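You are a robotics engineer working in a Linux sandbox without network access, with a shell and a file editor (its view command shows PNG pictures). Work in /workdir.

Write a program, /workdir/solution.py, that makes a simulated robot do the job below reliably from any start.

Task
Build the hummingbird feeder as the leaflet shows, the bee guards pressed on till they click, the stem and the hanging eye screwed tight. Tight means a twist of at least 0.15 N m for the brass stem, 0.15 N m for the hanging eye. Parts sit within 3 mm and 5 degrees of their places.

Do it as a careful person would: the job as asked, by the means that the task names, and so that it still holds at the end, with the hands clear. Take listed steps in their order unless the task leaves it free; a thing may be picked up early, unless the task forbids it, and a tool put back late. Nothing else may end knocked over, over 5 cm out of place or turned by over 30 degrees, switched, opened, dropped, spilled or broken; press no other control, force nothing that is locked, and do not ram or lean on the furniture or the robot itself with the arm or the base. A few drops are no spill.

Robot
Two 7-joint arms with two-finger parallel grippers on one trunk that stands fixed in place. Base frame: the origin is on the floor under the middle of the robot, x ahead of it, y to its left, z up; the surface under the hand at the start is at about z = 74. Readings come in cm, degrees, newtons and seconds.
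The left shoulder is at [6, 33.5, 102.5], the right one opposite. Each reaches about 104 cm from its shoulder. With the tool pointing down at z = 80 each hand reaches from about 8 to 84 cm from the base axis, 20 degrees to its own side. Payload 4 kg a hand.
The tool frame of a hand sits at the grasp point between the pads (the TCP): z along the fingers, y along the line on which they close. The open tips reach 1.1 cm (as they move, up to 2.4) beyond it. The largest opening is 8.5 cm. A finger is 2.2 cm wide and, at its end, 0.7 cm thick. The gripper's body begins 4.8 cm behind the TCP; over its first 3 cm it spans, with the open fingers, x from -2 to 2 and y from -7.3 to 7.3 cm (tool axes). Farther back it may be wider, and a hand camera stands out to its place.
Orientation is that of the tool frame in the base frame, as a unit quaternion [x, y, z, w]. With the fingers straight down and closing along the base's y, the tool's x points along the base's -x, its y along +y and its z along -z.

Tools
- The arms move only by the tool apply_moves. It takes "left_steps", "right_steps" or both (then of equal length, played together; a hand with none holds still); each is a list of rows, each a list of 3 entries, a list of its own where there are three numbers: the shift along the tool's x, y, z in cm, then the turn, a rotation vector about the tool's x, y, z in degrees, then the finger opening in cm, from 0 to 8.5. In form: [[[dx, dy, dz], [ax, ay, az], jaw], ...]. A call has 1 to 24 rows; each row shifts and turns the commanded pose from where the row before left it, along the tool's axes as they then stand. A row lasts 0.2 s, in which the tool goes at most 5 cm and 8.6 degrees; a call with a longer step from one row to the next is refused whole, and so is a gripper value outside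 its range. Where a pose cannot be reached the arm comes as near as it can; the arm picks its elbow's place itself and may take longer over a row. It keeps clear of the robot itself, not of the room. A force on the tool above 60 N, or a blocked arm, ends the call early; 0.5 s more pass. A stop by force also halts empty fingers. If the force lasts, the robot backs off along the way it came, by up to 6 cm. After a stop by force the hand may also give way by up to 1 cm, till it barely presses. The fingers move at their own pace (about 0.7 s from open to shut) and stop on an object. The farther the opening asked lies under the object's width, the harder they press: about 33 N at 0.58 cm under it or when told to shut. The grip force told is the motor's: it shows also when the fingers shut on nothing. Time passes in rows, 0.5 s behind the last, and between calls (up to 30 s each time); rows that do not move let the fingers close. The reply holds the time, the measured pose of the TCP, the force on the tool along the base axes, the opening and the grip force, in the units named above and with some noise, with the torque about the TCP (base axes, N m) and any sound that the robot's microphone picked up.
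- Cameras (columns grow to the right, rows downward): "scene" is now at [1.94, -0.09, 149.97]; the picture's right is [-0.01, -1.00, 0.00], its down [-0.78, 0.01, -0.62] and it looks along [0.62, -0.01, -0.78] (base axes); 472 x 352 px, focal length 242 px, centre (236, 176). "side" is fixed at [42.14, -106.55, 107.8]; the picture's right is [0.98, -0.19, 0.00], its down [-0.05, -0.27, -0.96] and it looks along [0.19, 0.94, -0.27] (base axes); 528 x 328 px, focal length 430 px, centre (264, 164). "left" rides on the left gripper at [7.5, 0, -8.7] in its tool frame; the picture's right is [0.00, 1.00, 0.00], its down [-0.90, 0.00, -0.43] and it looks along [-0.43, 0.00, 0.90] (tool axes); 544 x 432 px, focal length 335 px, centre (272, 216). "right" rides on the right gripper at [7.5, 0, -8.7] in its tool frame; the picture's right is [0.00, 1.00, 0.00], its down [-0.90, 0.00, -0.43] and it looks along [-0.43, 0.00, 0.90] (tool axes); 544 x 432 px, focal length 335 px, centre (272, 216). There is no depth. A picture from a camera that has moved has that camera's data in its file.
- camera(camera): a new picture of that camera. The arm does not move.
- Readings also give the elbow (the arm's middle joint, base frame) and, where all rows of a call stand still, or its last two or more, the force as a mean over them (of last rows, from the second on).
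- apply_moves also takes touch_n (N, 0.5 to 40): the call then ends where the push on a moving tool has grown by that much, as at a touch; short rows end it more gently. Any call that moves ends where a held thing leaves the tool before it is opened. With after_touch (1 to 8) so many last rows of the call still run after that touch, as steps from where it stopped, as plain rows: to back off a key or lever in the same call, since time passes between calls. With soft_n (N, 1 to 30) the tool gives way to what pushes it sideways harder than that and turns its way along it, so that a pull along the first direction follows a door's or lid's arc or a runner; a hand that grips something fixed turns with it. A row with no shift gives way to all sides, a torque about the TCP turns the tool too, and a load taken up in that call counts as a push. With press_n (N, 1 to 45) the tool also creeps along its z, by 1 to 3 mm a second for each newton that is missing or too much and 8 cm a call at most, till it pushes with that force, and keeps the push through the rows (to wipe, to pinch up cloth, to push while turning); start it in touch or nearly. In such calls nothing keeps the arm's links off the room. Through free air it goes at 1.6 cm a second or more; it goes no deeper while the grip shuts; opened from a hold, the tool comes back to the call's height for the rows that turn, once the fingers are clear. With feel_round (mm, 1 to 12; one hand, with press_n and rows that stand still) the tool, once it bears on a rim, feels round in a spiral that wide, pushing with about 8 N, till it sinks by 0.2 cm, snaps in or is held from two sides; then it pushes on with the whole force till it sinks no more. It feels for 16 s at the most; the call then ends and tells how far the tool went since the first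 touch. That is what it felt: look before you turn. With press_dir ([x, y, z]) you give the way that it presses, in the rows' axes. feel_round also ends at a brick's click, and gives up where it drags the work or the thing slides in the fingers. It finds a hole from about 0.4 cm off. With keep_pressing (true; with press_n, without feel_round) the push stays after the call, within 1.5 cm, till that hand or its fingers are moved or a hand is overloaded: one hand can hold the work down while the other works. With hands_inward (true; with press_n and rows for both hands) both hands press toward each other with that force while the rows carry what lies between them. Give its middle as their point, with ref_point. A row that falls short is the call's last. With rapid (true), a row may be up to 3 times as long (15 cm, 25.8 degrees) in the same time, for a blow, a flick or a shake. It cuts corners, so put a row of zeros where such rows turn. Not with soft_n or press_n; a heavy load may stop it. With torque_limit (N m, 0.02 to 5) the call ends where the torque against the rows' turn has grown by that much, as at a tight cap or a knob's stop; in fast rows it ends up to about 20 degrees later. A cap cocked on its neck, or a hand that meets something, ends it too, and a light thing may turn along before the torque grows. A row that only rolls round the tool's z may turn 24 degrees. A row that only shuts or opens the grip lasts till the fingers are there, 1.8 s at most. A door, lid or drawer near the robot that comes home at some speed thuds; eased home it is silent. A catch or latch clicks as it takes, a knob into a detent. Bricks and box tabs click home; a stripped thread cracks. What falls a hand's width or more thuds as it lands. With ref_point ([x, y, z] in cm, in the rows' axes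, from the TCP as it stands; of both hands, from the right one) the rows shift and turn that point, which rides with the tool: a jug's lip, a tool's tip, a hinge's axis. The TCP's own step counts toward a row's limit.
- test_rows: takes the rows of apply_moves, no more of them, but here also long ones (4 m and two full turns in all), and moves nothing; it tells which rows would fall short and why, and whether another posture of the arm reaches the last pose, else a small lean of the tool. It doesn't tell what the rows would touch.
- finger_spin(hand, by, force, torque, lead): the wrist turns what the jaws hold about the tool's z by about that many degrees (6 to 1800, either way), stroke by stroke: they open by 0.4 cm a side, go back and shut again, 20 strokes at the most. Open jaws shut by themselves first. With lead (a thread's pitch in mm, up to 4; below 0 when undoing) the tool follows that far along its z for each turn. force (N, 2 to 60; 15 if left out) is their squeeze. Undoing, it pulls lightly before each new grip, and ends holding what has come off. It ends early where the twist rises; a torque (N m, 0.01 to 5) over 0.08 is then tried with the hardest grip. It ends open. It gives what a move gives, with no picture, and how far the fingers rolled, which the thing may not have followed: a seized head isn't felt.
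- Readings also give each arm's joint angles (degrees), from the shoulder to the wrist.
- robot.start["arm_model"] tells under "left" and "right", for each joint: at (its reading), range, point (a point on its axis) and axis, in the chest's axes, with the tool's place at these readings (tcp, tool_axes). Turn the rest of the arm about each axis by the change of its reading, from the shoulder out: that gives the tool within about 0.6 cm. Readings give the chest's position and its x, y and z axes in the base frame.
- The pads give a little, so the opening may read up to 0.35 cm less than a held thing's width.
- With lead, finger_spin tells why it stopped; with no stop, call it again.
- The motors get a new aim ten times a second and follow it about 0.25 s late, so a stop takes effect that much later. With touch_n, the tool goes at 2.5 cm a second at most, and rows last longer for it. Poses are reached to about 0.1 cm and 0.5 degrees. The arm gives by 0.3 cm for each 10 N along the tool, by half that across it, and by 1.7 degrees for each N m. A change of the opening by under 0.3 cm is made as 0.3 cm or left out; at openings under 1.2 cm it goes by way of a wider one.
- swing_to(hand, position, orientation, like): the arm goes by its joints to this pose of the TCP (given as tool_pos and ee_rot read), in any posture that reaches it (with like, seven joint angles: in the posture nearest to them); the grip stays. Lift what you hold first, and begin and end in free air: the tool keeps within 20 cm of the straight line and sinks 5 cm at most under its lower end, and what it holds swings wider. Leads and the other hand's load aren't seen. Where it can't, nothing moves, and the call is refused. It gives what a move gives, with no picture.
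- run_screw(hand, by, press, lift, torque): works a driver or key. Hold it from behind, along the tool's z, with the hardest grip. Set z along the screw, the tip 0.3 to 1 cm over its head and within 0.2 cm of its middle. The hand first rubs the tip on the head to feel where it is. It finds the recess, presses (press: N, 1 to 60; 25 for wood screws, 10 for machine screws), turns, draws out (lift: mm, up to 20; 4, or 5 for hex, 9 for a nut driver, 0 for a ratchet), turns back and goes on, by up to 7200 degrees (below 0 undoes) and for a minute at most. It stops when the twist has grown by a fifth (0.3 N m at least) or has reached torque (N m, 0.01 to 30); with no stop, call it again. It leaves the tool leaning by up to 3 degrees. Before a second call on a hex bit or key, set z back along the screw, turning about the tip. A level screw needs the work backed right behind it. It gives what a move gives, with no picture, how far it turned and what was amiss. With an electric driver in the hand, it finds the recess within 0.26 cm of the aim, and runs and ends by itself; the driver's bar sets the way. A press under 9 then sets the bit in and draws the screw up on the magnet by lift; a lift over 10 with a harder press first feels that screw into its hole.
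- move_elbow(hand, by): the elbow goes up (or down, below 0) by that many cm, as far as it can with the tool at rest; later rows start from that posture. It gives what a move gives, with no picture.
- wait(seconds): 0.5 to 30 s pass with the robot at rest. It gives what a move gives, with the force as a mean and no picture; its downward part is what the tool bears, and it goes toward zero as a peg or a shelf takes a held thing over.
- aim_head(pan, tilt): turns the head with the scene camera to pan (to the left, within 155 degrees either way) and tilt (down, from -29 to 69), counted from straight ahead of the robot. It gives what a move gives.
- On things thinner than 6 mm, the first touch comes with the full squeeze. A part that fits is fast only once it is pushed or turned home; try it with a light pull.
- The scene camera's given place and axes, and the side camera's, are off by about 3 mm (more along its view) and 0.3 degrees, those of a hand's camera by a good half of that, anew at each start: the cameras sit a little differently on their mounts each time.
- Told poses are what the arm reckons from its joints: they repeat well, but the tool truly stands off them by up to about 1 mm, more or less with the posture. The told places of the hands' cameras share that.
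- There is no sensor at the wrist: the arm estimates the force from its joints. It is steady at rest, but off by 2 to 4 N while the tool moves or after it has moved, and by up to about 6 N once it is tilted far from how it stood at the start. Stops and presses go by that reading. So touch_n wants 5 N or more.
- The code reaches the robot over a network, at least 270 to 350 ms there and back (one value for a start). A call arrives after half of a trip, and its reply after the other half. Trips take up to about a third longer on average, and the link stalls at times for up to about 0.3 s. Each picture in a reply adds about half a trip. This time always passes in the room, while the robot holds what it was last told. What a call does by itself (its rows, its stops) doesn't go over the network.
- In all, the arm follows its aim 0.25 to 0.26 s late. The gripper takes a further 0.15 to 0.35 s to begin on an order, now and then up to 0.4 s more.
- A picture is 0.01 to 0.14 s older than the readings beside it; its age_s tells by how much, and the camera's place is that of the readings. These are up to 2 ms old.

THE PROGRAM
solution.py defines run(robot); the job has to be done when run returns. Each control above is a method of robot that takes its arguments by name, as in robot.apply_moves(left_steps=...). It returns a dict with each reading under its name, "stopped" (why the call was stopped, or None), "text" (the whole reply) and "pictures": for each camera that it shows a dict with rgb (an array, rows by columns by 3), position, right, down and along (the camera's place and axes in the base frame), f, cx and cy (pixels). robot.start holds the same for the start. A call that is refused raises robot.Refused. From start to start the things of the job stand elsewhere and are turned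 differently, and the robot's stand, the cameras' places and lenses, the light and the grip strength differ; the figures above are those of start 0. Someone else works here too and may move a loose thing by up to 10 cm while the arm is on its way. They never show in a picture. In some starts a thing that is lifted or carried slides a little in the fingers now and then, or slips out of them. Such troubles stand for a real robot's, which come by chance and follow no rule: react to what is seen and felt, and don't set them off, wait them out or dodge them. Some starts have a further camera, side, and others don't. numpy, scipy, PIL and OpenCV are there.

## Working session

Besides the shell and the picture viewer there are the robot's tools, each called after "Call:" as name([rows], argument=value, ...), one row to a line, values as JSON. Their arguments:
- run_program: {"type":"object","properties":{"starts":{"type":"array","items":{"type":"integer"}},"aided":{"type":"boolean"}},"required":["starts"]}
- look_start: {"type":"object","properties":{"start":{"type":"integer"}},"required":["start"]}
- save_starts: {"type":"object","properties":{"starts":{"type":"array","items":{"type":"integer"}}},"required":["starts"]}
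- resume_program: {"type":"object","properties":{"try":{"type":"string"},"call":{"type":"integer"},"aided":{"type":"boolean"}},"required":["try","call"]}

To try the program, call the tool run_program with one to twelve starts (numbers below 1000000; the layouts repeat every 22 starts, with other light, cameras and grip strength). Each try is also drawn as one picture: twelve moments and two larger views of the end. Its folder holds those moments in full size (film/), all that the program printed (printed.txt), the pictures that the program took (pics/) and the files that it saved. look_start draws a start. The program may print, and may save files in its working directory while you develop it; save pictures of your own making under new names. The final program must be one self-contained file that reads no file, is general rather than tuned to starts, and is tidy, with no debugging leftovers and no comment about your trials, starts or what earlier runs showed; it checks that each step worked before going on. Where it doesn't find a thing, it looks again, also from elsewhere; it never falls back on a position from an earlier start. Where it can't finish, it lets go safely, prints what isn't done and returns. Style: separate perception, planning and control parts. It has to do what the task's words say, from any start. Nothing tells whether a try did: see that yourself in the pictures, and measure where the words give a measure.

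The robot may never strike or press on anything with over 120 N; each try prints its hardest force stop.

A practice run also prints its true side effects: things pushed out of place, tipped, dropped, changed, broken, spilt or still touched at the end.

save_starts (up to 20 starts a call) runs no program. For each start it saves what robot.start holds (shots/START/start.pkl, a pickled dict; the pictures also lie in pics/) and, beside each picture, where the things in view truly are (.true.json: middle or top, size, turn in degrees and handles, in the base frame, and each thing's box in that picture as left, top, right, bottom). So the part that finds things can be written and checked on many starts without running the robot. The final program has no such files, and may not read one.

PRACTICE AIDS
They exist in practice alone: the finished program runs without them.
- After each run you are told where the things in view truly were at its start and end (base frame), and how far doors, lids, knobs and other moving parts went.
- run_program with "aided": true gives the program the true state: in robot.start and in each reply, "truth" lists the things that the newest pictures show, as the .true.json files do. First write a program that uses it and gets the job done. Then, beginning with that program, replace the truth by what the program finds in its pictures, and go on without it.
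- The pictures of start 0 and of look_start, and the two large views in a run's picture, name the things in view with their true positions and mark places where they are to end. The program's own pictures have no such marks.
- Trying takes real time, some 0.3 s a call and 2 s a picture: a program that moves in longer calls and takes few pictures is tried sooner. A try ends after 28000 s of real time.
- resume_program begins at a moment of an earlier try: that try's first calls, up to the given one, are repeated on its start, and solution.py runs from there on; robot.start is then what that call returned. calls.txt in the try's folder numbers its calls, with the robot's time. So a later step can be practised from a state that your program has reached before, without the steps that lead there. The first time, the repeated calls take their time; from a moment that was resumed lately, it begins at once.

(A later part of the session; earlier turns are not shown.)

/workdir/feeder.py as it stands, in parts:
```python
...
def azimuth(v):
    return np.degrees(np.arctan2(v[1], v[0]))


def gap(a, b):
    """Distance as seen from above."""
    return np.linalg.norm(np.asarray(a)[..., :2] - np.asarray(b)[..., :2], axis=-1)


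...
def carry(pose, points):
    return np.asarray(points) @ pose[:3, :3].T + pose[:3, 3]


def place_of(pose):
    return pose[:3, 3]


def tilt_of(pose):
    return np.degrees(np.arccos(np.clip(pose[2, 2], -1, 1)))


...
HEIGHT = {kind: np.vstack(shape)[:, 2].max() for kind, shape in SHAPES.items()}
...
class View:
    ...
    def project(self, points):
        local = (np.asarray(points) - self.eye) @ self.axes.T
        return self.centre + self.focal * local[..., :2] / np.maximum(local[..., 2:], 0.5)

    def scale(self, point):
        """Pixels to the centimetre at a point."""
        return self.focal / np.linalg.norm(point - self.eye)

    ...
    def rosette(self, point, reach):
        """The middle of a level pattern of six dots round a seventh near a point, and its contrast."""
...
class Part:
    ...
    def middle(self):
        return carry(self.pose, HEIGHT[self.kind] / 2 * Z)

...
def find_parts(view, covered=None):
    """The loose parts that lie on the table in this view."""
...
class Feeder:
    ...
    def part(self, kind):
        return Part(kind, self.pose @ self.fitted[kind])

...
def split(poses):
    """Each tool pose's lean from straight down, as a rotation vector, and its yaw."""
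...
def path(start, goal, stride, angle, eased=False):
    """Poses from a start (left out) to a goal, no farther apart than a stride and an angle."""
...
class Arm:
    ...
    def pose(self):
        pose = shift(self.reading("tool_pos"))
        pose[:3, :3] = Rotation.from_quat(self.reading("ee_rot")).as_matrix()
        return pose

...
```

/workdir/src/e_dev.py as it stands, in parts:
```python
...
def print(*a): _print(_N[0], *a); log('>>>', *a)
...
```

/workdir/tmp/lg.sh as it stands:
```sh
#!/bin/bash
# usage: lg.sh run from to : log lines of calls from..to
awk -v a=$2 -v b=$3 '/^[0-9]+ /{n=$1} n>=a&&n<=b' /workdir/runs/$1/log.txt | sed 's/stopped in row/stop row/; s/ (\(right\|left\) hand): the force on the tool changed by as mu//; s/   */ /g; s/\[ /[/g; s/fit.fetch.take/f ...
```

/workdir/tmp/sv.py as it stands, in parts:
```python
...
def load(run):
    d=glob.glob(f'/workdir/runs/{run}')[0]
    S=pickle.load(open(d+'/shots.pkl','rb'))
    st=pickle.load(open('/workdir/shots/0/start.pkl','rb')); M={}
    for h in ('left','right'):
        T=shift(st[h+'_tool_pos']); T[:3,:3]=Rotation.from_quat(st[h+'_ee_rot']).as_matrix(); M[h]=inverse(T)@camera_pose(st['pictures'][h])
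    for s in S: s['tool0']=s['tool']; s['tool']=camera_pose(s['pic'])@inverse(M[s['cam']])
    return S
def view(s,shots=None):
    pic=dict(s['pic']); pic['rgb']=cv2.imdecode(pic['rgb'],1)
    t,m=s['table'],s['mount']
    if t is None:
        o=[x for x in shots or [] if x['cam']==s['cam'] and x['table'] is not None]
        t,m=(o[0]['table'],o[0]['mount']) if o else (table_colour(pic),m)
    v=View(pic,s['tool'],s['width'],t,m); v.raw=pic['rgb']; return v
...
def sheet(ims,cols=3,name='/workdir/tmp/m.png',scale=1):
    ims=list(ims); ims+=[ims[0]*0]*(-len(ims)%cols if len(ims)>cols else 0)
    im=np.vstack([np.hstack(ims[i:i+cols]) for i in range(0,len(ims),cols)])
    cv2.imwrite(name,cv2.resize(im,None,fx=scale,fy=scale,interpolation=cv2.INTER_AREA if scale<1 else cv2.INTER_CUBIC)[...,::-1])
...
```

View /workdir/tmp/m.png

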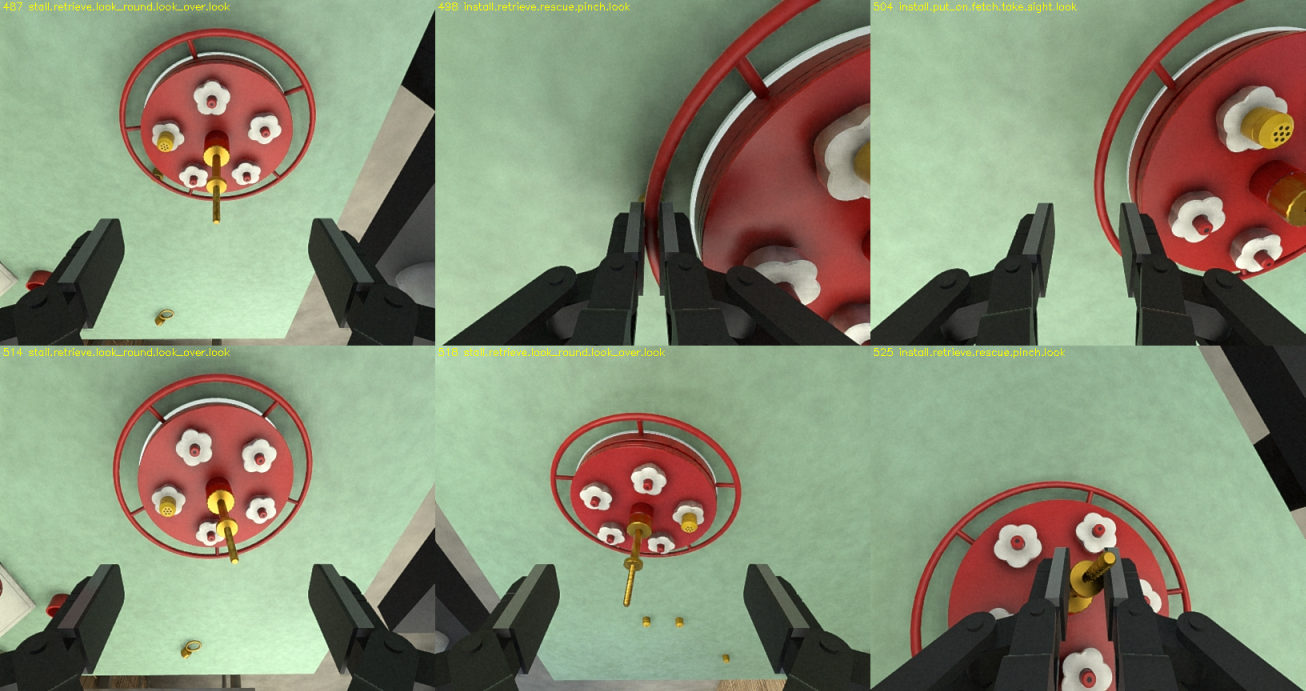

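```bash
cd /workdir; F='look_round.look_over.travel\|follow (0\|shows (0\|centre_on\|recover\.\(free\|find_feeder.look_over.tr\|look_over\)'; tmp/lg.sh 027_start19 276 315 165 | grep -v "$F"; echo; tmp/lg.sh 027_start20 460 660 165 | grep -v "$F" | grep "find_stray\|plan_\|pinch.grip\|>>>\|DROP\|sight (\|pinch.look"; echo;  tmp/lg.sh 027_start17 246 310 165 | grep "find_stray\|plan_\|pinch.grip\|>>>\|DROP\|sight (\|pinch.look\|look_round.*shot"
```

```text
276 install.put_on._line_up.line_up.travel.move._play.grip._play 681s l 2 [46.96 -2.55 83.82] y174 l0.3 w 0.0 F [1 1 0] M 0.04 q [32 44 -15 82 13 55 -44] 
 DROPPED flower from [47. -2.57 81.22] feeder [43.24 6.12 74. ]
>>> Trouble: TEST drop of the flower.
282 recover.find_feeder.look_over.look shot 74
284 install.retrieve.look_round.look_over.look shot 75
286 install.retrieve.look_round.look_over.look shot 76
288 install.retrieve.look_round.look_over.look shot 77
291 install.retrieve.look_round.look_over.look shot 78
 find_stray (1.2) flower [27.46 3.91 81.44] t64 q0.51 true [49.6, -0.4, 76.7] yaw -134.0 tilt 67 err [-22.14 4.31] bottom 79.84
 plan_grasp (1.1) flower left rescue 1.1 [27.46 3.91 82.41] y1 l0
292 install.retrieve.rescue.pinch.travel.move._play 723s l 8 [27.46 3.87 86.55] y1 l0.3 w 4.79 F [1 1 -1] M 0.0 q [17 32 -51 116 34 48 91] 
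293 install.retrieve.rescue.pinch.feel._play 726s l 9 [27.46 3.93 82.34] y1 l0.3 w 4.79 F [0 1 0] M -0.02 q [22 36 -45 119 40 41 86] 
294 install.retrieve.rescue.pinch.grip._play 728s l 2 [27.47 3.94 82.37] y1 l0.3 w 0.0 F [0 1 0] M -0.04 q [22 36 -46 119 40 41 86] 
295 install.retrieve.rescue.pinch.grip._play 730s l 2 [27.47 3.94 82.37] y1 l0.3 w 4.83 F [0 1 0] M -0.02 q [22 36 -45 119 40 41 86] 
>>> Trouble: the fingers missed the flower.
301 recover.find_feeder.look_over.look shot 80
303 install.retrieve.look_round.look_over.look shot 81
305 install.retrieve.look_round.look_over.look shot 82
307 install.retrieve.look_round.look_over.look shot 83
310 install.retrieve.look_round.look_over.look shot 84
 find_stray (0.9) flower [29.14 4.17 83.49] t39 q0.53 true [49.6, -0.4, 76.7] yaw -134.0 tilt 67 err [-20.46 4.57] bottom 82.07
 plan_grasp (0.9) flower left rescue 0.9 [29.14 4.17 84.64] y-3 l0
311 install.retrieve.rescue.pinch.travel.move._play 770s l 8 [29.1 4.16 88.33] y-3 l0.0 w 4.83 F [2 1 -1] M 0.08 q [19 28 -44 114 26 49 105] 
312 install.retrieve.rescue.pinch.feel._play 773s l 8 [29.05 4.14 84.63] y-3 l0.1 w 4.83 F [1 1 0] M 0.16 q [22 32 -41 116 30 43 101] 
313 install.retrieve.rescue.pinch.grip._play 775s l 2 [29.04 4.14 84.61] y-3 l0.1 w 0.0 F [1 1 0] M 0.12 q [22 32 -41 116 30 43 101] 
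314 install.retrieve.rescue.pinch.grip._play 776s l 2 [29.04 4.14 84.61] y-3 l0.1 w 4.76 F [1 1 0] M 0.13 q [22 32 -41 116 30 43 101] 
>>> Trouble: the fingers missed the flower.

 DROPPED flower from [40.33 -11.09 82.3 ] feeder [46.15 -8.34 74. ]
>>> Trouble: TEST drop of the flower.
 find_stray (0.8) flower [30.48 -8.28 83.46] t50 q0.41 true [47.5, -13.5, 78.4] yaw -153.0 err [-17.02 5.22] bottom 81.96
 plan_grasp (0.6) flower right rescue 1.1 [30.48 -8.28 84.53] y-4 l0
477 install.retrieve.rescue.pinch.grip._play 1095s r 2 [30.54 -8.17 84.52] y-4 l0.2 w 0.0 F [2 0 -1] M -0.03 q [-1 46 -72 120 55 57 74] 
478 install.retrieve.rescue.pinch.grip._play 1097s r 2 [30.55 -8.17 84.52] y-4 l0.2 w 4.8 F [1 0 -1] M -0.02 q [-1 46 -72 120 55 57 74] 
>>> Trouble: the fingers missed the flower.
 find_stray (1.0) flower [29.1 -3.25 82.98] t34 q0.44 true [14.6, 6.1, 6.1] yaw 132.0 tilt 90 err [14.5 -9.35] bottom 81.65
 plan_grasp (0.7) flower right rescue 0.8 [29.1 -3.25 84.22] y7 l0
496 install.retrieve.rescue.pinch.grip._play 1140s r 2 [29.1 -3.19 84.2 ] y7 l0.1 w 0.0 F [1 0 -1] M 0.0 q [8 51 -73 115 58 62 78] 
497 install.retrieve.rescue.pinch.grip._play 1142s r 2 [29.1 -3.19 84.2 ] y7 l0.1 w 4.84 F [1 0 -1] M 0.0 q [8 51 -73 115 58 62 78] 
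>>> Trouble: the fingers missed the flower.
 find_stray (0.8) flower [30.05 -7.44 83.53] t31 q0.44 true [47.5, -13.5, 78.4] yaw -153.0 err [-17.45 6.06] bottom 82.31
 plan_grasp (0.6) flower right rescue 1.0 [30.05 -7.44 84.88] y-3 l0
515 install.retrieve.rescue.pinch.grip._play 1184s r 2 [30.08 -7.39 84.89] y-3 l0.3 w 0.0 F [0 0 0] M -0.03 q [0 48 -75 119 56 61 72] 
516 install.retrieve.rescue.pinch.grip._play 1186s r 2 [30.08 -7.39 84.89] y-3 l0.3 w 4.76 F [0 0 -1] M -0.04 q [0 48 -75 119 56 61 72] 
>>> Trouble: the fingers missed the flower.
 find_stray (0.9) flower [29.4 -7.42 82.91] t41 q0.40 true [47.5, -13.5, 78.4] yaw -153.0 err [-18.1 6.08] bottom 81.46
 plan_grasp (0.6) flower right rescue 1.3 [29.4 -7.42 84.03] y26 l0
534 install.retrieve.rescue.pinch.grip._play 1229s r 2 [29.45 -7.31 83.97] y25 l0.3 w 0.0 F [0 0 0] M -0.12 q [-1 55 -81 120 62 66 94] 
535 install.retrieve.rescue.pinch.grip._play 1231s r 2 [29.45 -7.31 83.97] y25 l0.3 w 4.84 F [1 0 0] M -0.12 q [-1 55 -81 120 62 66 94] 
>>> Trouble: the fingers missed the flower.
 find_stray (0.5) None
 plan_grasp (0.1) flower right fit 1.0 [56.11 -44.53 76.62] y-75 l0
 sight (0.2) flower [56.12 -44.87 74.6 ] t0 q0.97 true [56.1, -44.8, 74.6] yaw 50.0 err [0.02 -0.07]
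 plan_grasp (0.1) flower right fit 0.3 [56.12 -44.87 76.62] y-75 l0
633 install.put_on.fetch.take.pinch.grip._play 1418s r 2 [56.16 -44.72 76.61] y-75 l0.3 w 3.0 F [1 -2 0] M -0.09 q [-36 55 -41 90 44 52 84] 
634 install.put_on.fetch.take.pinch.look shot 226
 plan_seating (0.1) [51.25 -8.8 80.38] y-7 l0 port 1
 plan_seating (0.1) [51.25 -8.8 80.38] y-7 l0 port 1
 find_stray (1.0) flower [29.68 -9.28 83.24] t31 q0.42 true [47.5, -13.4, 78.4] yaw -153.0 err [-17.82 4.12] bottom 81.95
 plan_grasp (0.7) flower right rescue 1.5 [29.68 -9.28 84.52] y-5 l0
653 install.retrieve.rescue.pinch.grip._play 1468s r 2 [29.72 -9.23 84.54] y-5 l0.1 w 0.0 F [1 1 -1] M -0.15 q [1 39 -64 122 48 50 81] 
654 install.retrieve.rescue.pinch.grip._play 1470s r 2 [29.72 -9.23 84.54] y-5 l0.1 w 4.84 F [1 0 -1] M -0.15 q [1 39 -64 122 48 50 81] 
>>> Trouble: the fingers missed the flower.

 DROPPED flower from [43.9 5.39 83.82] feeder [46.6 -1.7 74. ]
>>> Trouble: TEST drop of the flower.
254 install.retrieve.look_round.look_over.look shot 69
256 install.retrieve.look_round.look_over.look shot 70
258 install.retrieve.look_round.look_over.look shot 71
261 install.retrieve.look_round.look_over.look shot 72
 find_stray (0.8) flower [32.43 -0.09 84.52] t33 q0.45 true [49.2, 2.6, 78.4] yaw -64.0 err [-16.77 -2.69] bottom 83.20
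 plan_grasp (0.9) flower left rescue 0.8 [32.43 -0.09 85.78] y0 l0
264 install.retrieve.rescue.pinch.grip._play 650s l 2 [32.44 -0.14 85.75] y0 l0.1 w 0.0 F [-2 1 -1] M 0.03 q [14 44 -60 105 45 58 86] 
265 install.retrieve.rescue.pinch.grip._play 652s l 2 [32.44 -0.14 85.75] y0 l0.1 w 4.84 F [-2 1 -1] M 0.03 q [14 44 -60 105 45 58 86] 
>>> Trouble: the fingers missed the flower.
273 install.retrieve.look_round.look_over.look shot 75
275 install.retrieve.look_round.look_over.look shot 76
277 install.retrieve.look_round.look_over.look shot 77
280 install.retrieve.look_round.look_over.look shot 78
 find_stray (1.1) flower [29.76 -1.1 82.23] t54 q0.37 true [49.2, 2.6, 78.4] yaw -64.0 err [-19.44 -3.7 ] bottom 80.70
 plan_grasp (1.1) flower left rescue 1.0 [29.76 -1.1 83.27] y3 l0
283 install.retrieve.rescue.pinch.grip._play 696s l 2 [29.75 -1.18 83.19] y3 l0.1 w 0.0 F [0 0 -1] M -0.06 q [18 47 -59 108 50 55 76] 
284 install.retrieve.rescue.pinch.grip._play 698s l 2 [29.75 -1.18 83.19] y3 l0.1 w 4.84 F [0 0 -1] M -0.07 q [18 47 -59 108 50 55 76] 
>>> Trouble: the fingers missed the flower.
292 install.retrieve.look_round.look_over.look shot 81
294 install.retrieve.look_round.look_over.look shot 82
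296 install.retrieve.look_round.look_over.look shot 83
299 install.retrieve.look_round.look_over.look shot 84
 find_stray (1.1) flower [49.57 7.14 77.68] t21 q0.67 true [49.6, 7.2, 77.5] yaw 129.0 tilt 23 err [-0.03 -0.06] bottom 76.57
 plan_grasp (3.2) flower left rescue 6.1 [49.56 7.52 79.39] y90 l8
302 install.retrieve.rescue.pinch.grip._play 748s l 2 [49.59 7.47 79.47] y90 l8.0 w 2.96 F [0 2 -1] M -0.02 q [14 52 -37 87 41 60 25] 
303 install.retrieve.rescue.pinch.look shot 85
 plan_put_down (0.1) [52.83 19.5 76.91] y110 l8
 plan_grasp (0.1) flower left fit 0.7 [52.98 18.99 76.66] y120 l0
 sight (0.1) flower [52.9 19.28 74.6 ] t0 q0.93 true [52.9, 19.3, 74.6] yaw 147.0 err [0. -0.02]
 plan_grasp (0.1) flower left fit 0.4 [52.9 19.28 76.62] y120 l0
```

```bash
cd /workdir; G='find_stray\|plan_g\|plan_push\|pinch.grip\|>>>\|DROP\|sight (\|pinch.look\|measure_held\|line_up.look\|insert\|shows'; tmp/lg.sh 027_start13 307 530 150 | grep "$G" | grep -v "shows.*False true" | sed 's/install.put_on.//; s/ q \[.*//' | head -90
```

```text
 DROPPED guard from [45.55 -9.65 82.02] feeder [49.59 -3.18 74. ]
>>> Trouble: TEST drop of the guard.
 plan_grasp (0.1) guard right raise 2.1 [43.54 -20.83 76.66] y135 l45
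 sight (0.2) guard [42.84 -19.98 74.78] t0 q0.81 true [43.0, -20.4, 74.9] yaw -155.0 tilt 134 err [-0.16 0.42]
 plan_grasp (0.1) guard right fit 2.2 [42.84 -19.98 76.84] y165 l0
322 fetch.take.pinch.grip._play 769s r 2 [42.83 -20.01 76.84] y165 l0.3 w 1.56 F [2 2 2] M -0.07
323 fetch.take.pinch.look shot 86
 measure_held (0.0) None
325 _line_up.line_up.look shot 87
 measure_held (0.0) None
>>> Trouble: the bee guard has slid in the fingers.
>>> Trouble: the bee guard slipped out of the fingers.
 plan_grasp (0.1) guard right raise 3.0 [67.51 -21.17 76.66] y63 l45
 sight (0.2) guard [68.26 -20.07 74.78] t0 q0.81 true [68.0, -20.4, 74.8] yaw 147.0 tilt 90 err [0.26 0.33]
 plan_grasp (0.1) guard right fit 1.9 [68.26 -20.07 76.84] y120 l0
341 fetch.take.pinch.grip._play 808s r 2 [68.19 -20.1 76.81] y120 l0.1 w 1.6 F [0 3 3] M -0.14
342 fetch.take.pinch.look shot 92
 measure_held (0.0) None
344 _line_up.line_up.look shot 93
 measure_held (0.0) None
>>> Trouble: the bee guard has slid in the fingers.
 plan_grasp (0.1) guard right fit 0.9 [63.25 -19.04 76.84] y135 l0
 sight (0.1) guard [63.29 -19.04 74.81] t90 q0.84 true [63.2, -19.2, 74.8] yaw 121.0 tilt 90 err [0.09 0.16]
 plan_grasp (0.1) guard right bring 13.3 [63.28 -19.05 76.59] y-153 l0
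358 fetch.take.pinch.grip._play 843s r 2 [63.2 -19.14 76.6 ] y-153 l0.1 w 1.6 F [1 4 2] M 0.05
359 fetch.take.pinch.look shot 97
 measure_held (0.0) shift [-0.17 0.13 0. ] guard [63.14 -18.96 74.81] t90 q1.00 true [63.2, -19.2, 74.9] yaw 119.0 tilt 90 err [-0.06 0.24]
 plan_grasp (0.1) guard right raise 2.8 [62.54 -20.06 76.66] y67 l45
 sight (0.2) guard [63.15 -18.63 74.78] t0 q0.82 true [62.9, -19.0, 74.8] yaw 158.0 tilt 90 err [0.25 0.37]
 plan_grasp (0.1) guard right fit 1.8 [63.15 -18.63 76.84] y135 l0
372 fetch.take.pinch.grip._play 872s r 2 [63.08 -18.63 76.81] y135 l0.2 w 1.6 F [2 4 2] M -0.13
373 fetch.take.pinch.look shot 100
 measure_held (0.0) None
375 _line_up.line_up.look shot 101
 measure_held (0.0) None
>>> Trouble: the bee guard has slid in the fingers.
 plan_grasp (0.2) guard right fit 0.8 [62.95 -18.76 76.84] y165 l0
 sight (0.1) guard [63.13 -18.62 74.81] t90 q0.79 true [63.0, -18.9, 74.8] yaw 136.0 tilt 90 err [0.13 0.28]
 plan_grasp (0.1) guard right bring 13.2 [63.14 -18.61 76.59] y-129 l0
389 fetch.take.pinch.grip._play 905s r 2 [63.1 -18.71 76.58] y-129 l0.0 w 1.56 F [0 1 1] M -0.14
390 fetch.take.pinch.look shot 105
 measure_held (0.0) shift [-0.02 0.23 0. ] guard [63.14 -18.41 74.81] t90 q1.00 true [63.0, -18.8, 74.8] yaw 157.0 tilt 85 err [0.14 0.39]
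 plan_grasp (0.1) guard left raise 9.0 [59.36 -22.16 76.67] y-109 l45
 sight (0.2) guard [59.02 -23.62 74.78] t0 q0.85 true [58.9, -23.5, 74.8] yaw 161.0 tilt 90 err [0.12 -0.12]
 plan_grasp (0.1) guard left fit 9.1 [58.94 -23.33 77.05] y-75 l15
403 fetch.take.pinch.grip._play 937s l 2 [58.91 -23.35 77. ] y-75 l15.2 w 2.01 F [0 -2 1] M -0.03
404 fetch.take.pinch.grip._play 939s l 2 [58.91 -23.35 77. ] y-75 l15.2 w 3.16 F [0 -2 1] M -0.04
>>> Trouble: the fingers missed the bee guard.
 plan_grasp (0.2) guard right fit 1.1 [58.61 -23.52 76.84] y-60 l0
 sight (0.1) guard [58.61 -23.31 74.81] t90 q0.81 true [58.7, -23.5, 74.8] yaw 161.0 tilt 90 err [-0.09 0.19]
 plan_grasp (0.1) guard right raise 4.6 [58.87 -22.34 76.66] y-105 l45
417 fetch.take.pinch.grip._play 970s r 2 [58.89 -22.37 76.66] y-105 l45.1 w 1.56 F [-1 3 1] M 0.24
418 fetch.take.pinch.look shot 111
 measure_held (0.0) shift [-0.02 0.18 0. ] guard [58.62 -23.14 74.81] t90 q1.00 true [58.6, -23.5, 74.8] yaw 164.0 tilt 90 err [0.02 0.36]
 plan_grasp (0.1) guard right fit 1.6 [59.09 -23.1 77.68] y-30 l0
 sight (0.1) guard [59.27 -23.19 74.78] t180 q0.89 true [59.2, -23.1, 74.8] yaw 136.0 tilt 180 err [0.07 -0.09]
 plan_grasp (0.1) guard right raise 3.2 [59.27 -24.22 76.66] y90 l45
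428 fetch.take.pinch.grip._play 999s r 2 [59.24 -24.24 76.7 ] y90 l44.8 w 1.6 F [1 2 0] M 0.25
429 fetch.take.pinch.look shot 113
 measure_held (0.0) shift [0.15 0.33 0. ] guard [59.39 -22.86 74.78] t180 q1.00 true [59.2, -23.1, 74.8] yaw 137.0 tilt 180 err [0.19 0.24]
 plan_grasp (0.1) guard right raise 3.0 [58.94 -24.07 77.04] y90 l45
 sight (0.1) guard [59.45 -22.97 74.81] t90 q0.88 true [59.3, -23.0, 74.8] yaw -179.0 tilt 90 err [0.15 0.03]
 plan_grasp (0.1) guard right raise 0.5 [59.5 -23.98 76.66] y93 l45
440 fetch.take.pinch.grip._play 1023s r 2 [59.43 -24.04 76.69] y93 l44.9 w 1.56 F [2 2 0] M 0.17
441 fetch.take.pinch.look shot 116
 measure_held (0.0) shift [0.14 -0. 0. ] guard [59.51 -22.98 74.81] t90 q1.00 true [59.4, -23.1, 74.8] yaw -174.0 tilt 90 err [0.11 0.12]
 plan_grasp (0.1) guard right fit 1.3 [58.9 -23.06 77.58] y-30 l0
 sight (0.1) guard [59.13 -23.13 74.78] t0 q0.98 true [59.1, -23.1, 74.8] yaw 26.0 err [0.03 -0.03]
 plan_grasp (0.1) guard right fit 0.3 [59.13 -23.13 76.84] y-30 l0
451 fetch.take.pinch.grip._play 1048s r 2 [59.14 -23.12 76.8 ] y-30 l0.2 w 1.56 F [2 3 3] M -0.05
452 fetch.take.pinch.look shot 118
 measure_held (0.0) shift [0.01 -0.03 0. ] guard [59.15 -23.14 74.78] t0 q1.00 true [59.1, -23.1, 74.8] yaw 26.0 err [0.05 -0.04]
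454 _line_up.line_up.look shot 119
 measure_held (0.0) shift [0. 0. 0.] guard [55.15 -6.56 82.07] t0 q1.00 true [55.1, -6.6, 82.1] yaw 43.0 err [0.05 0.04]
455 insert.move._play 1054s r 2 [53.57 -6. 83.22] y-16 l0.2 w 1.6 F [0 3 2] M 0.04
456 insert.feel._play 1057s r 10 [53.65 -5.96 82.54] y-16 l0.3 w 1.6 F [0 2 1] M 0.01
457 insert.feel_round._play 1061s r 2 [53.6 -6.08 81.94] y-16 l0.3 w 1.6 F [2 2 2] M -0.22
 shows (0.0) guard True true [53.6, -6.1, 80.0] yaw 43.0 err [-0.11 -0.11]
 plan_grasp (0.1) guard right fit 0.9 [62.15 -40.99 76.84] y-60 l0
 sight (0.1) guard [62.13 -41.14 74.78] t0 q0.99 true [62.2, -41.2, 74.8] yaw -121.0 err [-0.07 0.06]
 plan_grasp (0.1) guard right fit 0.3 [62.13 -41.14 76.84] y-60 l0
468 fetch.take.pinch.grip._play 1084s r 2 [62.13 -41.21 76.86] y-60 l0.4 w 1.6 F [2 3 2] M -0.1
469 fetch.take.pinch.look shot 122
 measure_held (0.0) shift [-0.03 -0.03 0. ] guard [62.07 -41.19 74.78] t0 q1.00 true [62.1, -41.2, 74.8] yaw -121.0 err [-0.03 0.01]
471 _line_up.line_up.look shot 123
 measure_held (0.0) shift [0. -0. 0.] guard [48.32 -9.56 82.15] t0 q1.00 true [48.4, -9.6, 82.2] yaw -132.0 err [-0.08 0.04]
472 insert.move._play 1091s r 2 [47.93 -8.12 83.27] y-71 l0.5 w 1.6 F [2 2 0] M -0.2
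473 insert.feel._play 1094s r 10 [48.03 -8.16 82. ] y-71 l0.4 w 1.6 F [2 2 4] M -0.12
 shows (0.0) guard True true [48.0, -8.1, 80.0] yaw -132.0 err [-0.18 0.06]
 plan_grasp (0.1) guard right fit 3.6 [78.23 -46.05 76.97] y-150 l8
```

```bash
cd /workdir; cat > tmp/t_g.py <<'E'
import sys; sys.path[:0]=['/workdir/tmp']
from sv import *
import feeder as F
def crop(v,p,r=40):
    q=v.project(p).astype(int); return np.pad(v.raw,((r,r),(r,r),(0,0)))[q[1]:q[1]+2*r,q[0]:q[0]+2*r]
s0=F.sharpen
def sh(view,part):
    r=s0(view,part)
    if part.kind=='guard' and part.quality>0.5 and gap(part.middle,P)<1.5:
        top=carry(part.pose,HEIGHT['guard']*Z)
        print('   ',part.middle.round(2),'t',round(tilt_of(part.pose)),'az',round(azimuth(part.pose[:3,2])),'scale',round(view.scale(part.middle),1),'q',round(part.quality,2),'->',round(r.quality,2),round(tilt_of(r.pose)),'ros',round(view.rosette(top,0.7)[1],3) if part.standing else '')
    return r
if __name__=='__main__':
    F.sharpen=sh
    S=load(sys.argv[1]); ims=[]
    for i in map(int,sys.argv[2:]):
        s=S[i]; v=view(s,S)
        t=min((t for t in s['truth'] if t['name']=='bee guard'),key=lambda t:gap(t['centre'],place_of(s['tool']))); P=np.array(t['centre'])
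        print(i,s['tag'][-20:],t['centre'],t['yaw'],t['tilt']); F.find_parts(v); ims.append(crop(v,P))
    sheet(ims,4,scale=4)
E
python3 tmp/t_g.py 027_start13 85 91 96 99 104 107 110 115
```

```text
85 etch.take.sight.look [43.0, -20.4, 74.9] -155.0 134
    [ 42.84 -19.98  74.78] t 0 az 0 scale 14.7 q 0.81 -> 0.81 0 ros 0.011
    [ 42.95 -20.12  74.81] t 90 az -144 scale 14.8 q 0.75 -> 0.75 90 ros 
    [ 43.08 -20.24  74.81] t 90 az -51 scale 14.9 q 0.82 -> 0.82 90 ros 
91 etch.take.sight.look [68.0, -20.4, 74.8] 147.0 90
    [ 68.26 -20.07  74.78] t 0 az 0 scale 14.6 q 0.81 -> 0.81 0 ros -0.001
    [ 68.08 -20.37  74.81] t 90 az -121 scale 14.8 q 0.84 -> 0.84 90 ros 
    [ 68.25 -20.08  74.81] t 90 az 59 scale 14.6 q 0.85 -> 0.85 90 ros 
96 etch.take.sight.look [63.2, -19.2, 74.8] 121.0 90
    [ 63.28 -18.97  74.78] t 0 az 0 scale 17.1 q 0.73 -> 0.55 0 ros 0.001
    [ 63.29 -19.04  74.81] t 90 az -153 scale 17.2 q 0.84 -> 0.84 90 ros 
    [ 63.29 -19.05  74.81] t 90 az -153 scale 17.2 q 0.83 -> 0.83 90 ros 
99 etch.take.sight.look [62.9, -19.0, 74.8] 158.0 90
    [ 63.15 -18.63  74.78] t 0 az 0 scale 14.5 q 0.82 -> 0.82 0 ros -0.001
    [ 63.01 -18.95  74.81] t 90 az -112 scale 14.7 q 0.85 -> 0.85 90 ros 
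    [ 63.02 -18.96  74.81] t 90 az -111 scale 14.7 q 0.85 -> 0.85 90 ros 
104 etch.take.sight.look [63.0, -18.9, 74.8] 136.0 90
    [ 63.01 -18.68  74.78] t 0 az 0 scale 17.1 q 0.7 -> 0.52 0 ros 0.002
    [ 63.13 -18.63  74.81] t 90 az 43 scale 17.2 q 0.78 -> 0.78 90 ros 
    [ 63.13 -18.62  74.81] t 90 az 51 scale 17.2 q 0.79 -> 0.79 90 ros 
107 etch.take.sight.look [58.9, -23.5, 74.8] 161.0 90
    [ 59.02 -23.62  74.78] t 0 az 0 scale 14.6 q 0.85 -> 0.85 0 ros 0.001
    [ 59.17 -23.28  74.81] t 90 az 68 scale 14.8 q 0.87 -> 0.87 90 ros 
    [ 59.04 -23.6   74.81] t 90 az -112 scale 14.6 q 0.87 -> 0.87 90 ros 
110 etch.take.sight.look [58.7, -23.5, 74.8] 161.0 90
    [ 58.6  -23.5   74.78] t 0 az 0 scale 17.1 q 0.65 -> 0.49 0 ros 0.006
    [ 58.62 -23.32  74.81] t 90 az 80 scale 17.2 q 0.8 -> 0.8 90 ros 
    [ 58.61 -23.31  74.81] t 90 az 75 scale 17.2 q 0.81 -> 0.81 90 ros 
115 etch.take.sight.look [59.3, -23.0, 74.8] -179.0 90
    [ 59.43 -22.61  74.78] t 0 az 0 scale 14.4 q 0.83 -> 0.83 0 ros 0.003
    [ 59.45 -22.97  74.81] t 90 az -87 scale 14.5 q 0.88 -> 0.88 90 ros 
    [ 59.45 -22.97  74.81] t 90 az -87 scale 14.5 q 0.88 -> 0.88 90 ros 
```

View /workdir/tmp/m.png

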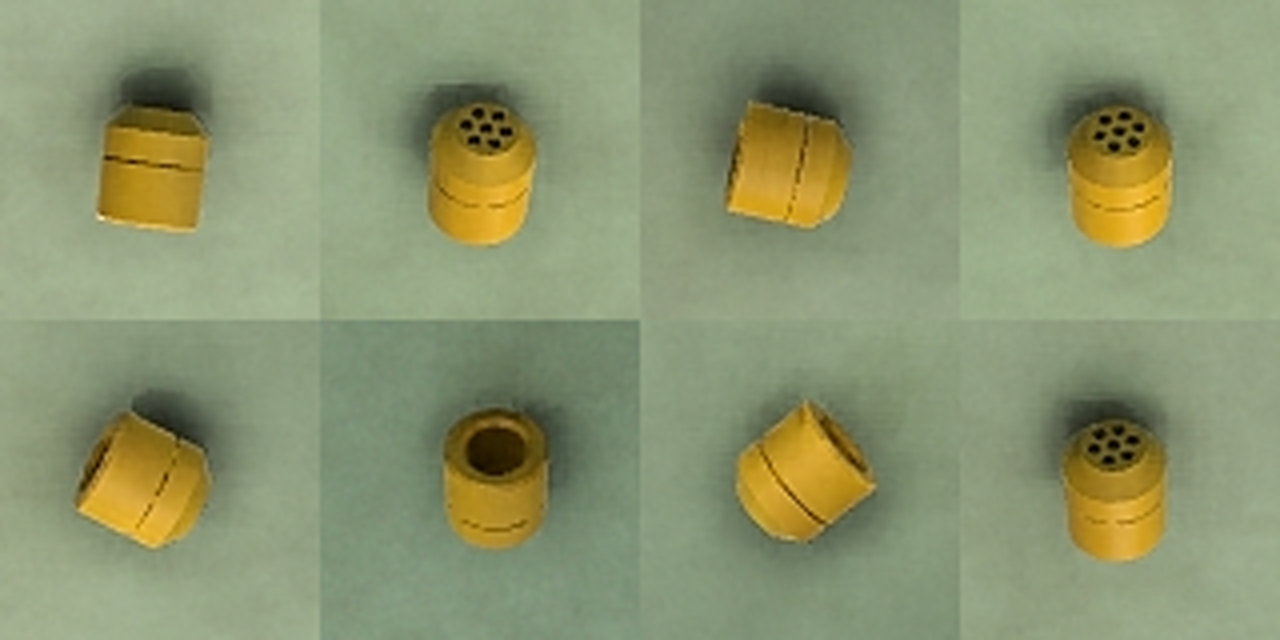

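```bash
cd /workdir; cat > tmp/t_ls.py <<'E'
import sys; sys.path[:0]=['/workdir/tmp']
from sv import *
for run in sys.argv[1:]:
    S=pickle.load(open(f'/workdir/runs/{run}/shots.pkl','rb')); seen={}
    for i,s in enumerate(S):
        for t in s['truth'] or []:
            if t['name'] in('flower','ant moat','feeder cover','perch ring','bee guard') and t['tilt']>8 and t['centre'][2]>70:
                key=(t['name'],round(t['centre'][0]/2),round(t['centre'][1]/2),round(t['tilt']/10))
                seen.setdefault(key,(t,[]))[1].append(i)
    for k,(t,idx) in seen.items():
        if len(idx)>1: print(run[4:],t['name'],t['centre'],t['yaw'],t['tilt'],idx[0],idx[-1],len(idx))
E
python3 tmp/t_ls.py 027_start1{3,4,5,6,7,8,9} 027_start20 | grep -v "bee guard" | head -70
```

```text
start13 flower [42.6, -9.4, 77.4] -137.0 42 45 51 7
start13 flower [61.7, -7.2, 74.6] 74.0 180 62 65 4
start13 flower [48.3, 2.1, 81.9] 156.0 180 66 185 108
start13 flower [53.6, -0.2, 78.4] 156.0 180 67 136 70
start13 flower [32.0, 8.8, 74.6] -9.0 180 74 77 4
start13 flower [43.1, 2.7, 78.4] -42.0 180 137 192 56
start13 ant moat [52.1, 7.7, 76.7] -160.0 60 169 175 7
start13 flower [49.1, 1.3, 78.4] 158.0 180 186 195 2
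start13 flower [49.2, 0.2, 78.4] 157.0 180 188 192 5
start13 flower [51.7, -6.8, 78.4] 165.0 180 196 198 3
start13 flower [45.9, -8.2, 78.4] 4.0 180 196 198 3
start14 feeder cover [56.4, 4.0, 77.1] 124.0 13 21 36 15
start14 perch ring [42.2, 2.8, 82.5] -79.0 58 33 37 2
start15 ant moat [53.2, 4.1, 79.1] -110.0 44 93 99 7
start16 feeder cover [60.9, 1.4, 77.3] -80.0 14 26 61 36
start16 feeder cover [60.2, 3.0, 77.3] -88.0 14 62 67 6
start17 perch ring [47.1, 2.9, 77.5] 133.0 15 17 22 6
start17 flower [49.6, 7.2, 77.5] 129.0 23 67 85 19
start17 perch ring [54.2, 5.8, 77.4] 91.0 9 136 145 10
start17 feeder cover [53.9, 5.4, 79.3] 170.0 9 136 145 10
start17 flower [58.9, 6.0, 80.0] -8.0 9 136 145 10
start17 flower [49.4, 7.8, 79.1] 177.0 9 136 145 10
start17 flower [54.7, 10.3, 80.0] -43.0 9 136 145 10
start17 flower [56.1, 0.8, 79.1] 19.0 9 136 145 10
start17 flower [50.2, 1.9, 78.6] 138.0 9 136 145 10
start18 feeder cover [50.7, -5.9, 77.3] -60.0 14 27 32 6
start18 feeder cover [51.0, -6.1, 77.3] -62.0 14 33 68 36
start19 perch ring [49.2, 16.6, 76.7] -169.0 14 22 27 6
start19 perch ring [48.6, 16.1, 76.8] -174.0 15 28 33 6
start19 flower [49.6, -0.4, 76.7] -134.0 67 73 114 42
start20 perch ring [49.2, 8.1, 76.6] 175.0 13 15 104 90
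```

```bash
cd /workdir; cat > tmp/t_c.py <<'E'
import sys; sys.path[:0]=['/workdir/tmp']
from sv import *
from t_g import crop
name=sys.argv[1]; ims=[]; cache={}
for a in sys.argv[3:]:
    run,i=a.split(':'); i=int(i); S=cache.get(run) or cache.setdefault(run,load(run)); s=S[i]; v=view(s,S)
    t=min((t for t in s['truth'] if name in t['name']),key=lambda t:gap(t['centre'],place_of(s['tool'])))
    print(a,s['tag'][-25:],t['centre'],t['yaw'],t['tilt'],'scale',round(v.scale(np.array(t['centre'])),1)); ims.append(crop(v,np.array(t['centre']),int(sys.argv[2])))
sheet(ims,4,scale=160/int(sys.argv[2]))
E
python3 tmp/t_c.py flower 50 027_start13:62 027_start13:64 027_start13:65 027_start13:76 027_start13:77 027_start13:52 027_start13:53 027_start13:56
```

```text
027_start13:62 recover.look_over.look [54.1, -6.1, 78.4] 175.0 0 scale 12.6
027_start13:64 _on.fetch.take.sight.look [61.7, -7.2, 74.6] 74.0 180 scale 17.2
027_start13:65 _on.fetch.take.pinch.look [61.7, -7.1, 74.6] 74.0 180 scale 25.8
027_start13:76 _on.fetch.take.sight.look [32.0, 8.8, 74.6] -9.0 180 scale 17.2
027_start13:77 _on.fetch.take.pinch.look [32.1, 8.9, 74.6] -8.0 180 scale 25.8
027_start13:52 _on.fetch.take.sight.look [57.4, -24.4, 74.6] -175.0 0 scale 17.1
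027_start13:53 _on.fetch.take.pinch.look [57.4, -24.4, 74.6] -175.0 0 scale 26.0
027_start13:56 _on.fetch.take.sight.look [37.4, -37.4, 74.6] 143.0 0 scale 16.9
```

View /workdir/tmp/m.png

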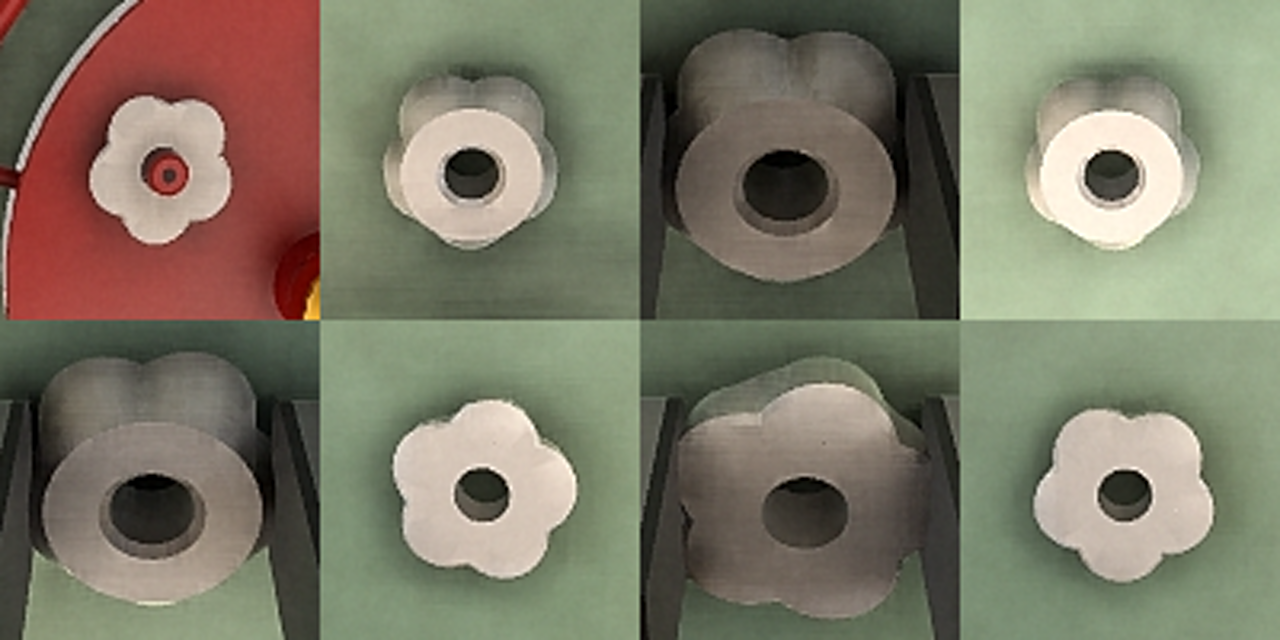

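```bash
cd /workdir; tmp/lg.sh 027_start14 180 250 170 | grep -v "recover\.\(free\|find_feeder.look_over.tr\|look_over\)" | sed 's/install.//' | head -75
```

```text
180 screw_down.sight_feeder.look shot 53
 follow (0.0) True [36.28 0.73] spin -13.0 true [36.4, 0.8, 77.2] yaw -56.0 err [-0.12 -0.07]
181 screw_down.stroke._play 442s l 24 [36.35 0.7 86.72] y62 l0.3 w 1.8 F [2 3 6] M 0.21 q [29 33 -26 102 18 49 54] 
182 screw_down.stroke._play 448s l 23 [36.26 0.73 86.79] y-118 l0.1 w 3.15 F [1 1 1] M 0.2 q [63 31 23 103 -15 49 -95] 
183 screw_down.sight_feeder.look shot 54
 follow (0.1) True [36.09 0.58] spin -14.0 true [36.2, 0.6, 77.2] yaw -57.0 err [-0.11 -0.02]
184 screw_down.stroke._play 454s l 24 [36.14 0.48 86.69] y62 l0.5 w 1.77 F [0 1 7] M 0.19 q [29 33 -27 102 19 49 54] 
185 screw_down.stroke._play 460s l 23 [36.06 0.62 86.78] y-118 l0.3 w 3.24 F [0 0 0] M 0.04 q [62 31 22 103 -15 49 -95] 
186 screw_down.sight_feeder.look shot 55
 follow (0.0) True [35.92 0.52] spin 16.0 true [35.9, 0.5, 77.2] yaw -171.0 err [0.02 0.02]
187 screw_down.stroke._play 467s l 24 [35.95 0.49 86.74] y63 l0.4 w 1.77 F [-1 1 6] M 0.21 q [28 33 -27 102 19 49 53] 
188 screw_down.stroke._play 473s l 23 [35.88 0.51 86.79] y-118 l0.2 w 3.15 F [0 1 2] M 0.14 q [62 30 22 104 -15 48 -96] 
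189 screw_down.sight_feeder.look shot 56
 follow (0.0) True [35.83 0.54] spin -9.0 true [35.9, 0.5, 77.2] yaw 17.0 err [-0.07 0.04]
190 tighten_stem.move._play 476s l 5 [35.88 0.53 95.1 ] y-118 l0.1 w 3.15 F [-1 -1 1] M 0.01 q [64 24 24 96 -11 62 -99] 
191 tighten_stem.hold_down.sight_feeder.look shot 57
 follow (0.0) True [35.82 0.49] spin -9.0 true [35.9, 0.5, 77.2] yaw 17.0 err [-0.08 -0.01]
 find_ports (0.1) True spin -12.0 true [35.9, 0.5, 78.3] yaw 150.0 err [-0.08 -0.01]
 plan_hold (0.0) [39.87 -4.17 80.37] y120 l35
192 tighten_stem.hold_down.travel.move._play 482s r 24 [43.23 -10.09 90.1 ] y120 l35.0 w 0.0 F [3 -2 -4] M 0.13 q [-3 37 -19 98 -25 60 -58] 
193 tighten_stem.hold_down.travel.move._play 483s r 1 [43.25 -10.11 90.11] y120 l34.9 w 0.0 F [2 -2 -4] M 0.17 q [-3 36 -19 98 -25 60 -58] 
194 tighten_stem.hold_down.settle.move._play 485s r 6 [39.77 -4.16 82.8 ] y120 l35.0 w 0.0 F [2 -3 -1] M 0.15 q [3 43 -21 105 -29 44 -57] 
195 tighten_stem.hold_down.feel._play 488s r 13 [39.82 -4.18 80.42] y120 l34.9 w 0.0 F [0 -2 1] M 0.01 q [3 46 -21 106 -30 41 -55] stop row 12
196 tighten_stem.hold_down.feel._play 490s r 5 [39.83 -4.16 80.39] y120 l35.3 w 0.0 F [-2 -6 27] M 0.0 q [3 46 -21 106 -30 42 -54] 
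197 tighten_stem.hold_down.look shot 58
 follow (0.0) True [35.83 0.48] spin -12.0 true [35.9, 0.5, 77.2] yaw 17.0 err [-0.07 -0.02]
 plan_nut_grip (0.2) None
>>> Trouble: no way to grip the stem's nut.
207 recover.find_feeder.look_over.look shot 60
 follow (0.0) True [35.81 0.53] spin -12.0 true [35.9, 0.5, 77.2] yaw 17.0 err [-0.09 0.03]
208 confirm.look shot 61
 follow (0.0) True [35.82 0.52] spin -12.0 true [35.9, 0.5, 77.2] yaw 17.0 err [-0.08 0.02]
 shows (0.0) stem True true [35.9, 0.5, 84.1] yaw -156.0 err [-0.08 0.02]
209 screw_down.reach_over.find_feeder.look_over.travel.move._play 513s l 3 [36.7 2.03 100.01] y-120 l0.0 w 8.52 F [0 -1 4] M 0.0 q [62 20 24 92 -8 70 -97] 
210 screw_down.reach_over.find_feeder.look_over.look shot 62
 follow (0.0) True [35.82 0.51] spin -12.0 true [35.9, 0.5, 77.2] yaw 17.0 err [-0.08 0.01]
211 screw_down.reach_over.travel.move._play 516s l 7 [35.84 0.56 91.78] y-120 l0.1 w 3.21 F [1 0 2] M 0.17 q [62 26 22 99 -11 57 -97] 
212 screw_down.reach_over.feel._play 521s l 20 [35.89 0.57 86.81] y-120 l0.0 w 3.21 F [-1 -1 0] M 0.13 q [61 30 20 103 -13 49 -95] 
213 screw_down.sight_feeder.look shot 63
 follow (0.0) True [35.87 0.61] spin -12.0 true [35.9, 0.5, 77.2] yaw 17.0 err [-0.03 0.11]
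214 screw_down.stroke._play 527s l 24 [35.93 0.61 86.65] y60 l0.3 w 1.77 F [1 0 6] M 0.24 q [28 33 -28 102 20 49 54] 
215 screw_down.stroke._play 533s l 23 [35.91 0.68 86.83] y-120 l0.1 w 3.15 F [-1 0 2] M 0.06 q [61 30 20 103 -13 48 -95] 
216 screw_down.sight_feeder.look shot 64
 follow (0.1) True [35.89 0.7 ] spin -21.0 true [36.0, 0.7, 77.2] yaw -138.0 err [-0.11 0. ]
217 screw_down.stroke._play 540s l 24 [35.98 0.72 86.7 ] y60 l0.4 w 1.77 F [0 0 7] M 0.28 q [28 33 -28 102 20 49 54] 
218 screw_down.stroke._play 546s l 23 [35.97 0.71 86.84] y-120 l0.1 w 3.15 F [0 1 2] M -0.03 q [60 30 19 104 -13 48 -95] 
219 screw_down.sight_feeder.look shot 65
 follow (0.1) True [35.97 0.87] spin -50.0 true [36.0, 0.8, 77.2] yaw 46.0 err [-0.03 0.07]
220 screw_down.stroke._play 553s l 24 [36.07 0.86 86.64] y60 l0.5 w 1.77 F [0 0 5] M 0.12 q [27 34 -30 102 22 50 53] 
221 screw_down.stroke._play 558s l 23 [35.98 0.89 86.77] y-120 l0.2 w 3.24 F [0 1 2] M 0.06 q [60 30 19 104 -13 48 -95] 
222 screw_down.sight_feeder.look shot 66
 follow (0.1) True [36.06 1.04] spin -56.0 true [36.1, 1.0, 77.2] yaw -108.0 err [-0.04 0.04]
223 screw_down.stroke._play 565s l 24 [36.18 1.02 86.73] y61 l0.3 w 1.77 F [-1 1 7] M 0.17 q [26 33 -30 102 22 50 53] 
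224 screw_down.stroke._play 571s l 23 [36.15 1.12 86.76] y-120 l0.1 w 3.15 F [-1 0 1] M 0.05 q [59 30 18 104 -12 48 -96] 
225 screw_down.sight_feeder.look shot 67
 centre_on_brass (0.0) no
 follow (0.0) True [36.71 0.74] spin -83.0 true [36.8, 0.8, 77.2] yaw 80.0 err [-0.09 -0.06]
226 screw_down.stroke._play 578s l 24 [36.78 0.68 86.63] y60 l0.5 w 1.71 F [0 0 3] M 0.25 q [26 34 -31 101 23 50 53] 
227 screw_down.stroke._play 584s l 23 [36.71 0.82 86.83] y-120 l0.3 w 3.24 F [1 2 2] M 0.15 q [58 31 17 102 -11 49 -96] 
228 screw_down.sight_feeder.look shot 68
 follow (0.0) True [36.74 0.84] spin -93.0 true [36.8, 0.8, 77.2] yaw -78.0 err [-0.06 0.04]
229 screw_down.stroke._play 591s l 24 [36.9 0.83 86.77] y60 l0.4 w 1.77 F [1 0 8] M 0.14 q [25 34 -31 101 22 50 53] 
230 screw_down.stroke._play 597s l 23 [36.76 0.87 86.8 ] y-120 l0.3 w 3.15 F [1 1 1] M 0.12 q [58 30 17 103 -11 48 -96] 
231 screw_down.sight_feeder.look shot 69
 follow (0.0) True [36.5 1.16] spin -120.0 true [36.5, 1.1, 77.2] yaw 109.0 err [0. 0.06]
232 screw_down.stroke._play 603s l 24 [36.61 1.14 86.63] y60 l0.4 w 1.77 F [1 2 4] M 0.19 q [25 34 -32 102 23 50 52] 
233 screw_down.stroke._play 609s l 23 [36.52 1.23 86.81] y-120 l0.3 w 3.24 F [0 2 2] M -0.09 q [57 30 16 104 -11 48 -96] 
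234 screw_down.sight_feeder.look shot 70
 follow (0.0) True [36.51 1.36] spin -128.0 true [36.6, 1.3, 77.2] yaw -46.0 err [-0.09 0.06]
235 screw_down.stroke._play 616s l 24 [36.64 1.28 86.74] y60 l0.3 w 1.8 F [2 3 6] M 0.1 q [24 34 -33 102 23 50 52] 
236 screw_down.stroke._play 622s l 23 [36.54 1.42 86.8 ] y-120 l0.2 w 3.15 F [1 1 2] M 0.22 q [57 30 16 104 -10 48 -96] 
237 screw_down.sight_feeder.look shot 71
 follow (0.0) True [35.97 1.81] spin -152.0 true [36.0, 1.8, 77.2] yaw 143.0 err [-0.03 0.01]
238 screw_down.stroke._play 629s l 24 [36.02 1.82 86.65] y60 l0.3 w 1.77 F [0 0 6] M 0.23 q [23 34 -33 104 24 49 52] 
239 screw_down.stroke._play 634s l 23 [35.99 1.88 86.8 ] y-120 l0.3 w 3.24 F [0 0 2] M 0.16 q [57 29 15 105 -10 47 -97] 
```

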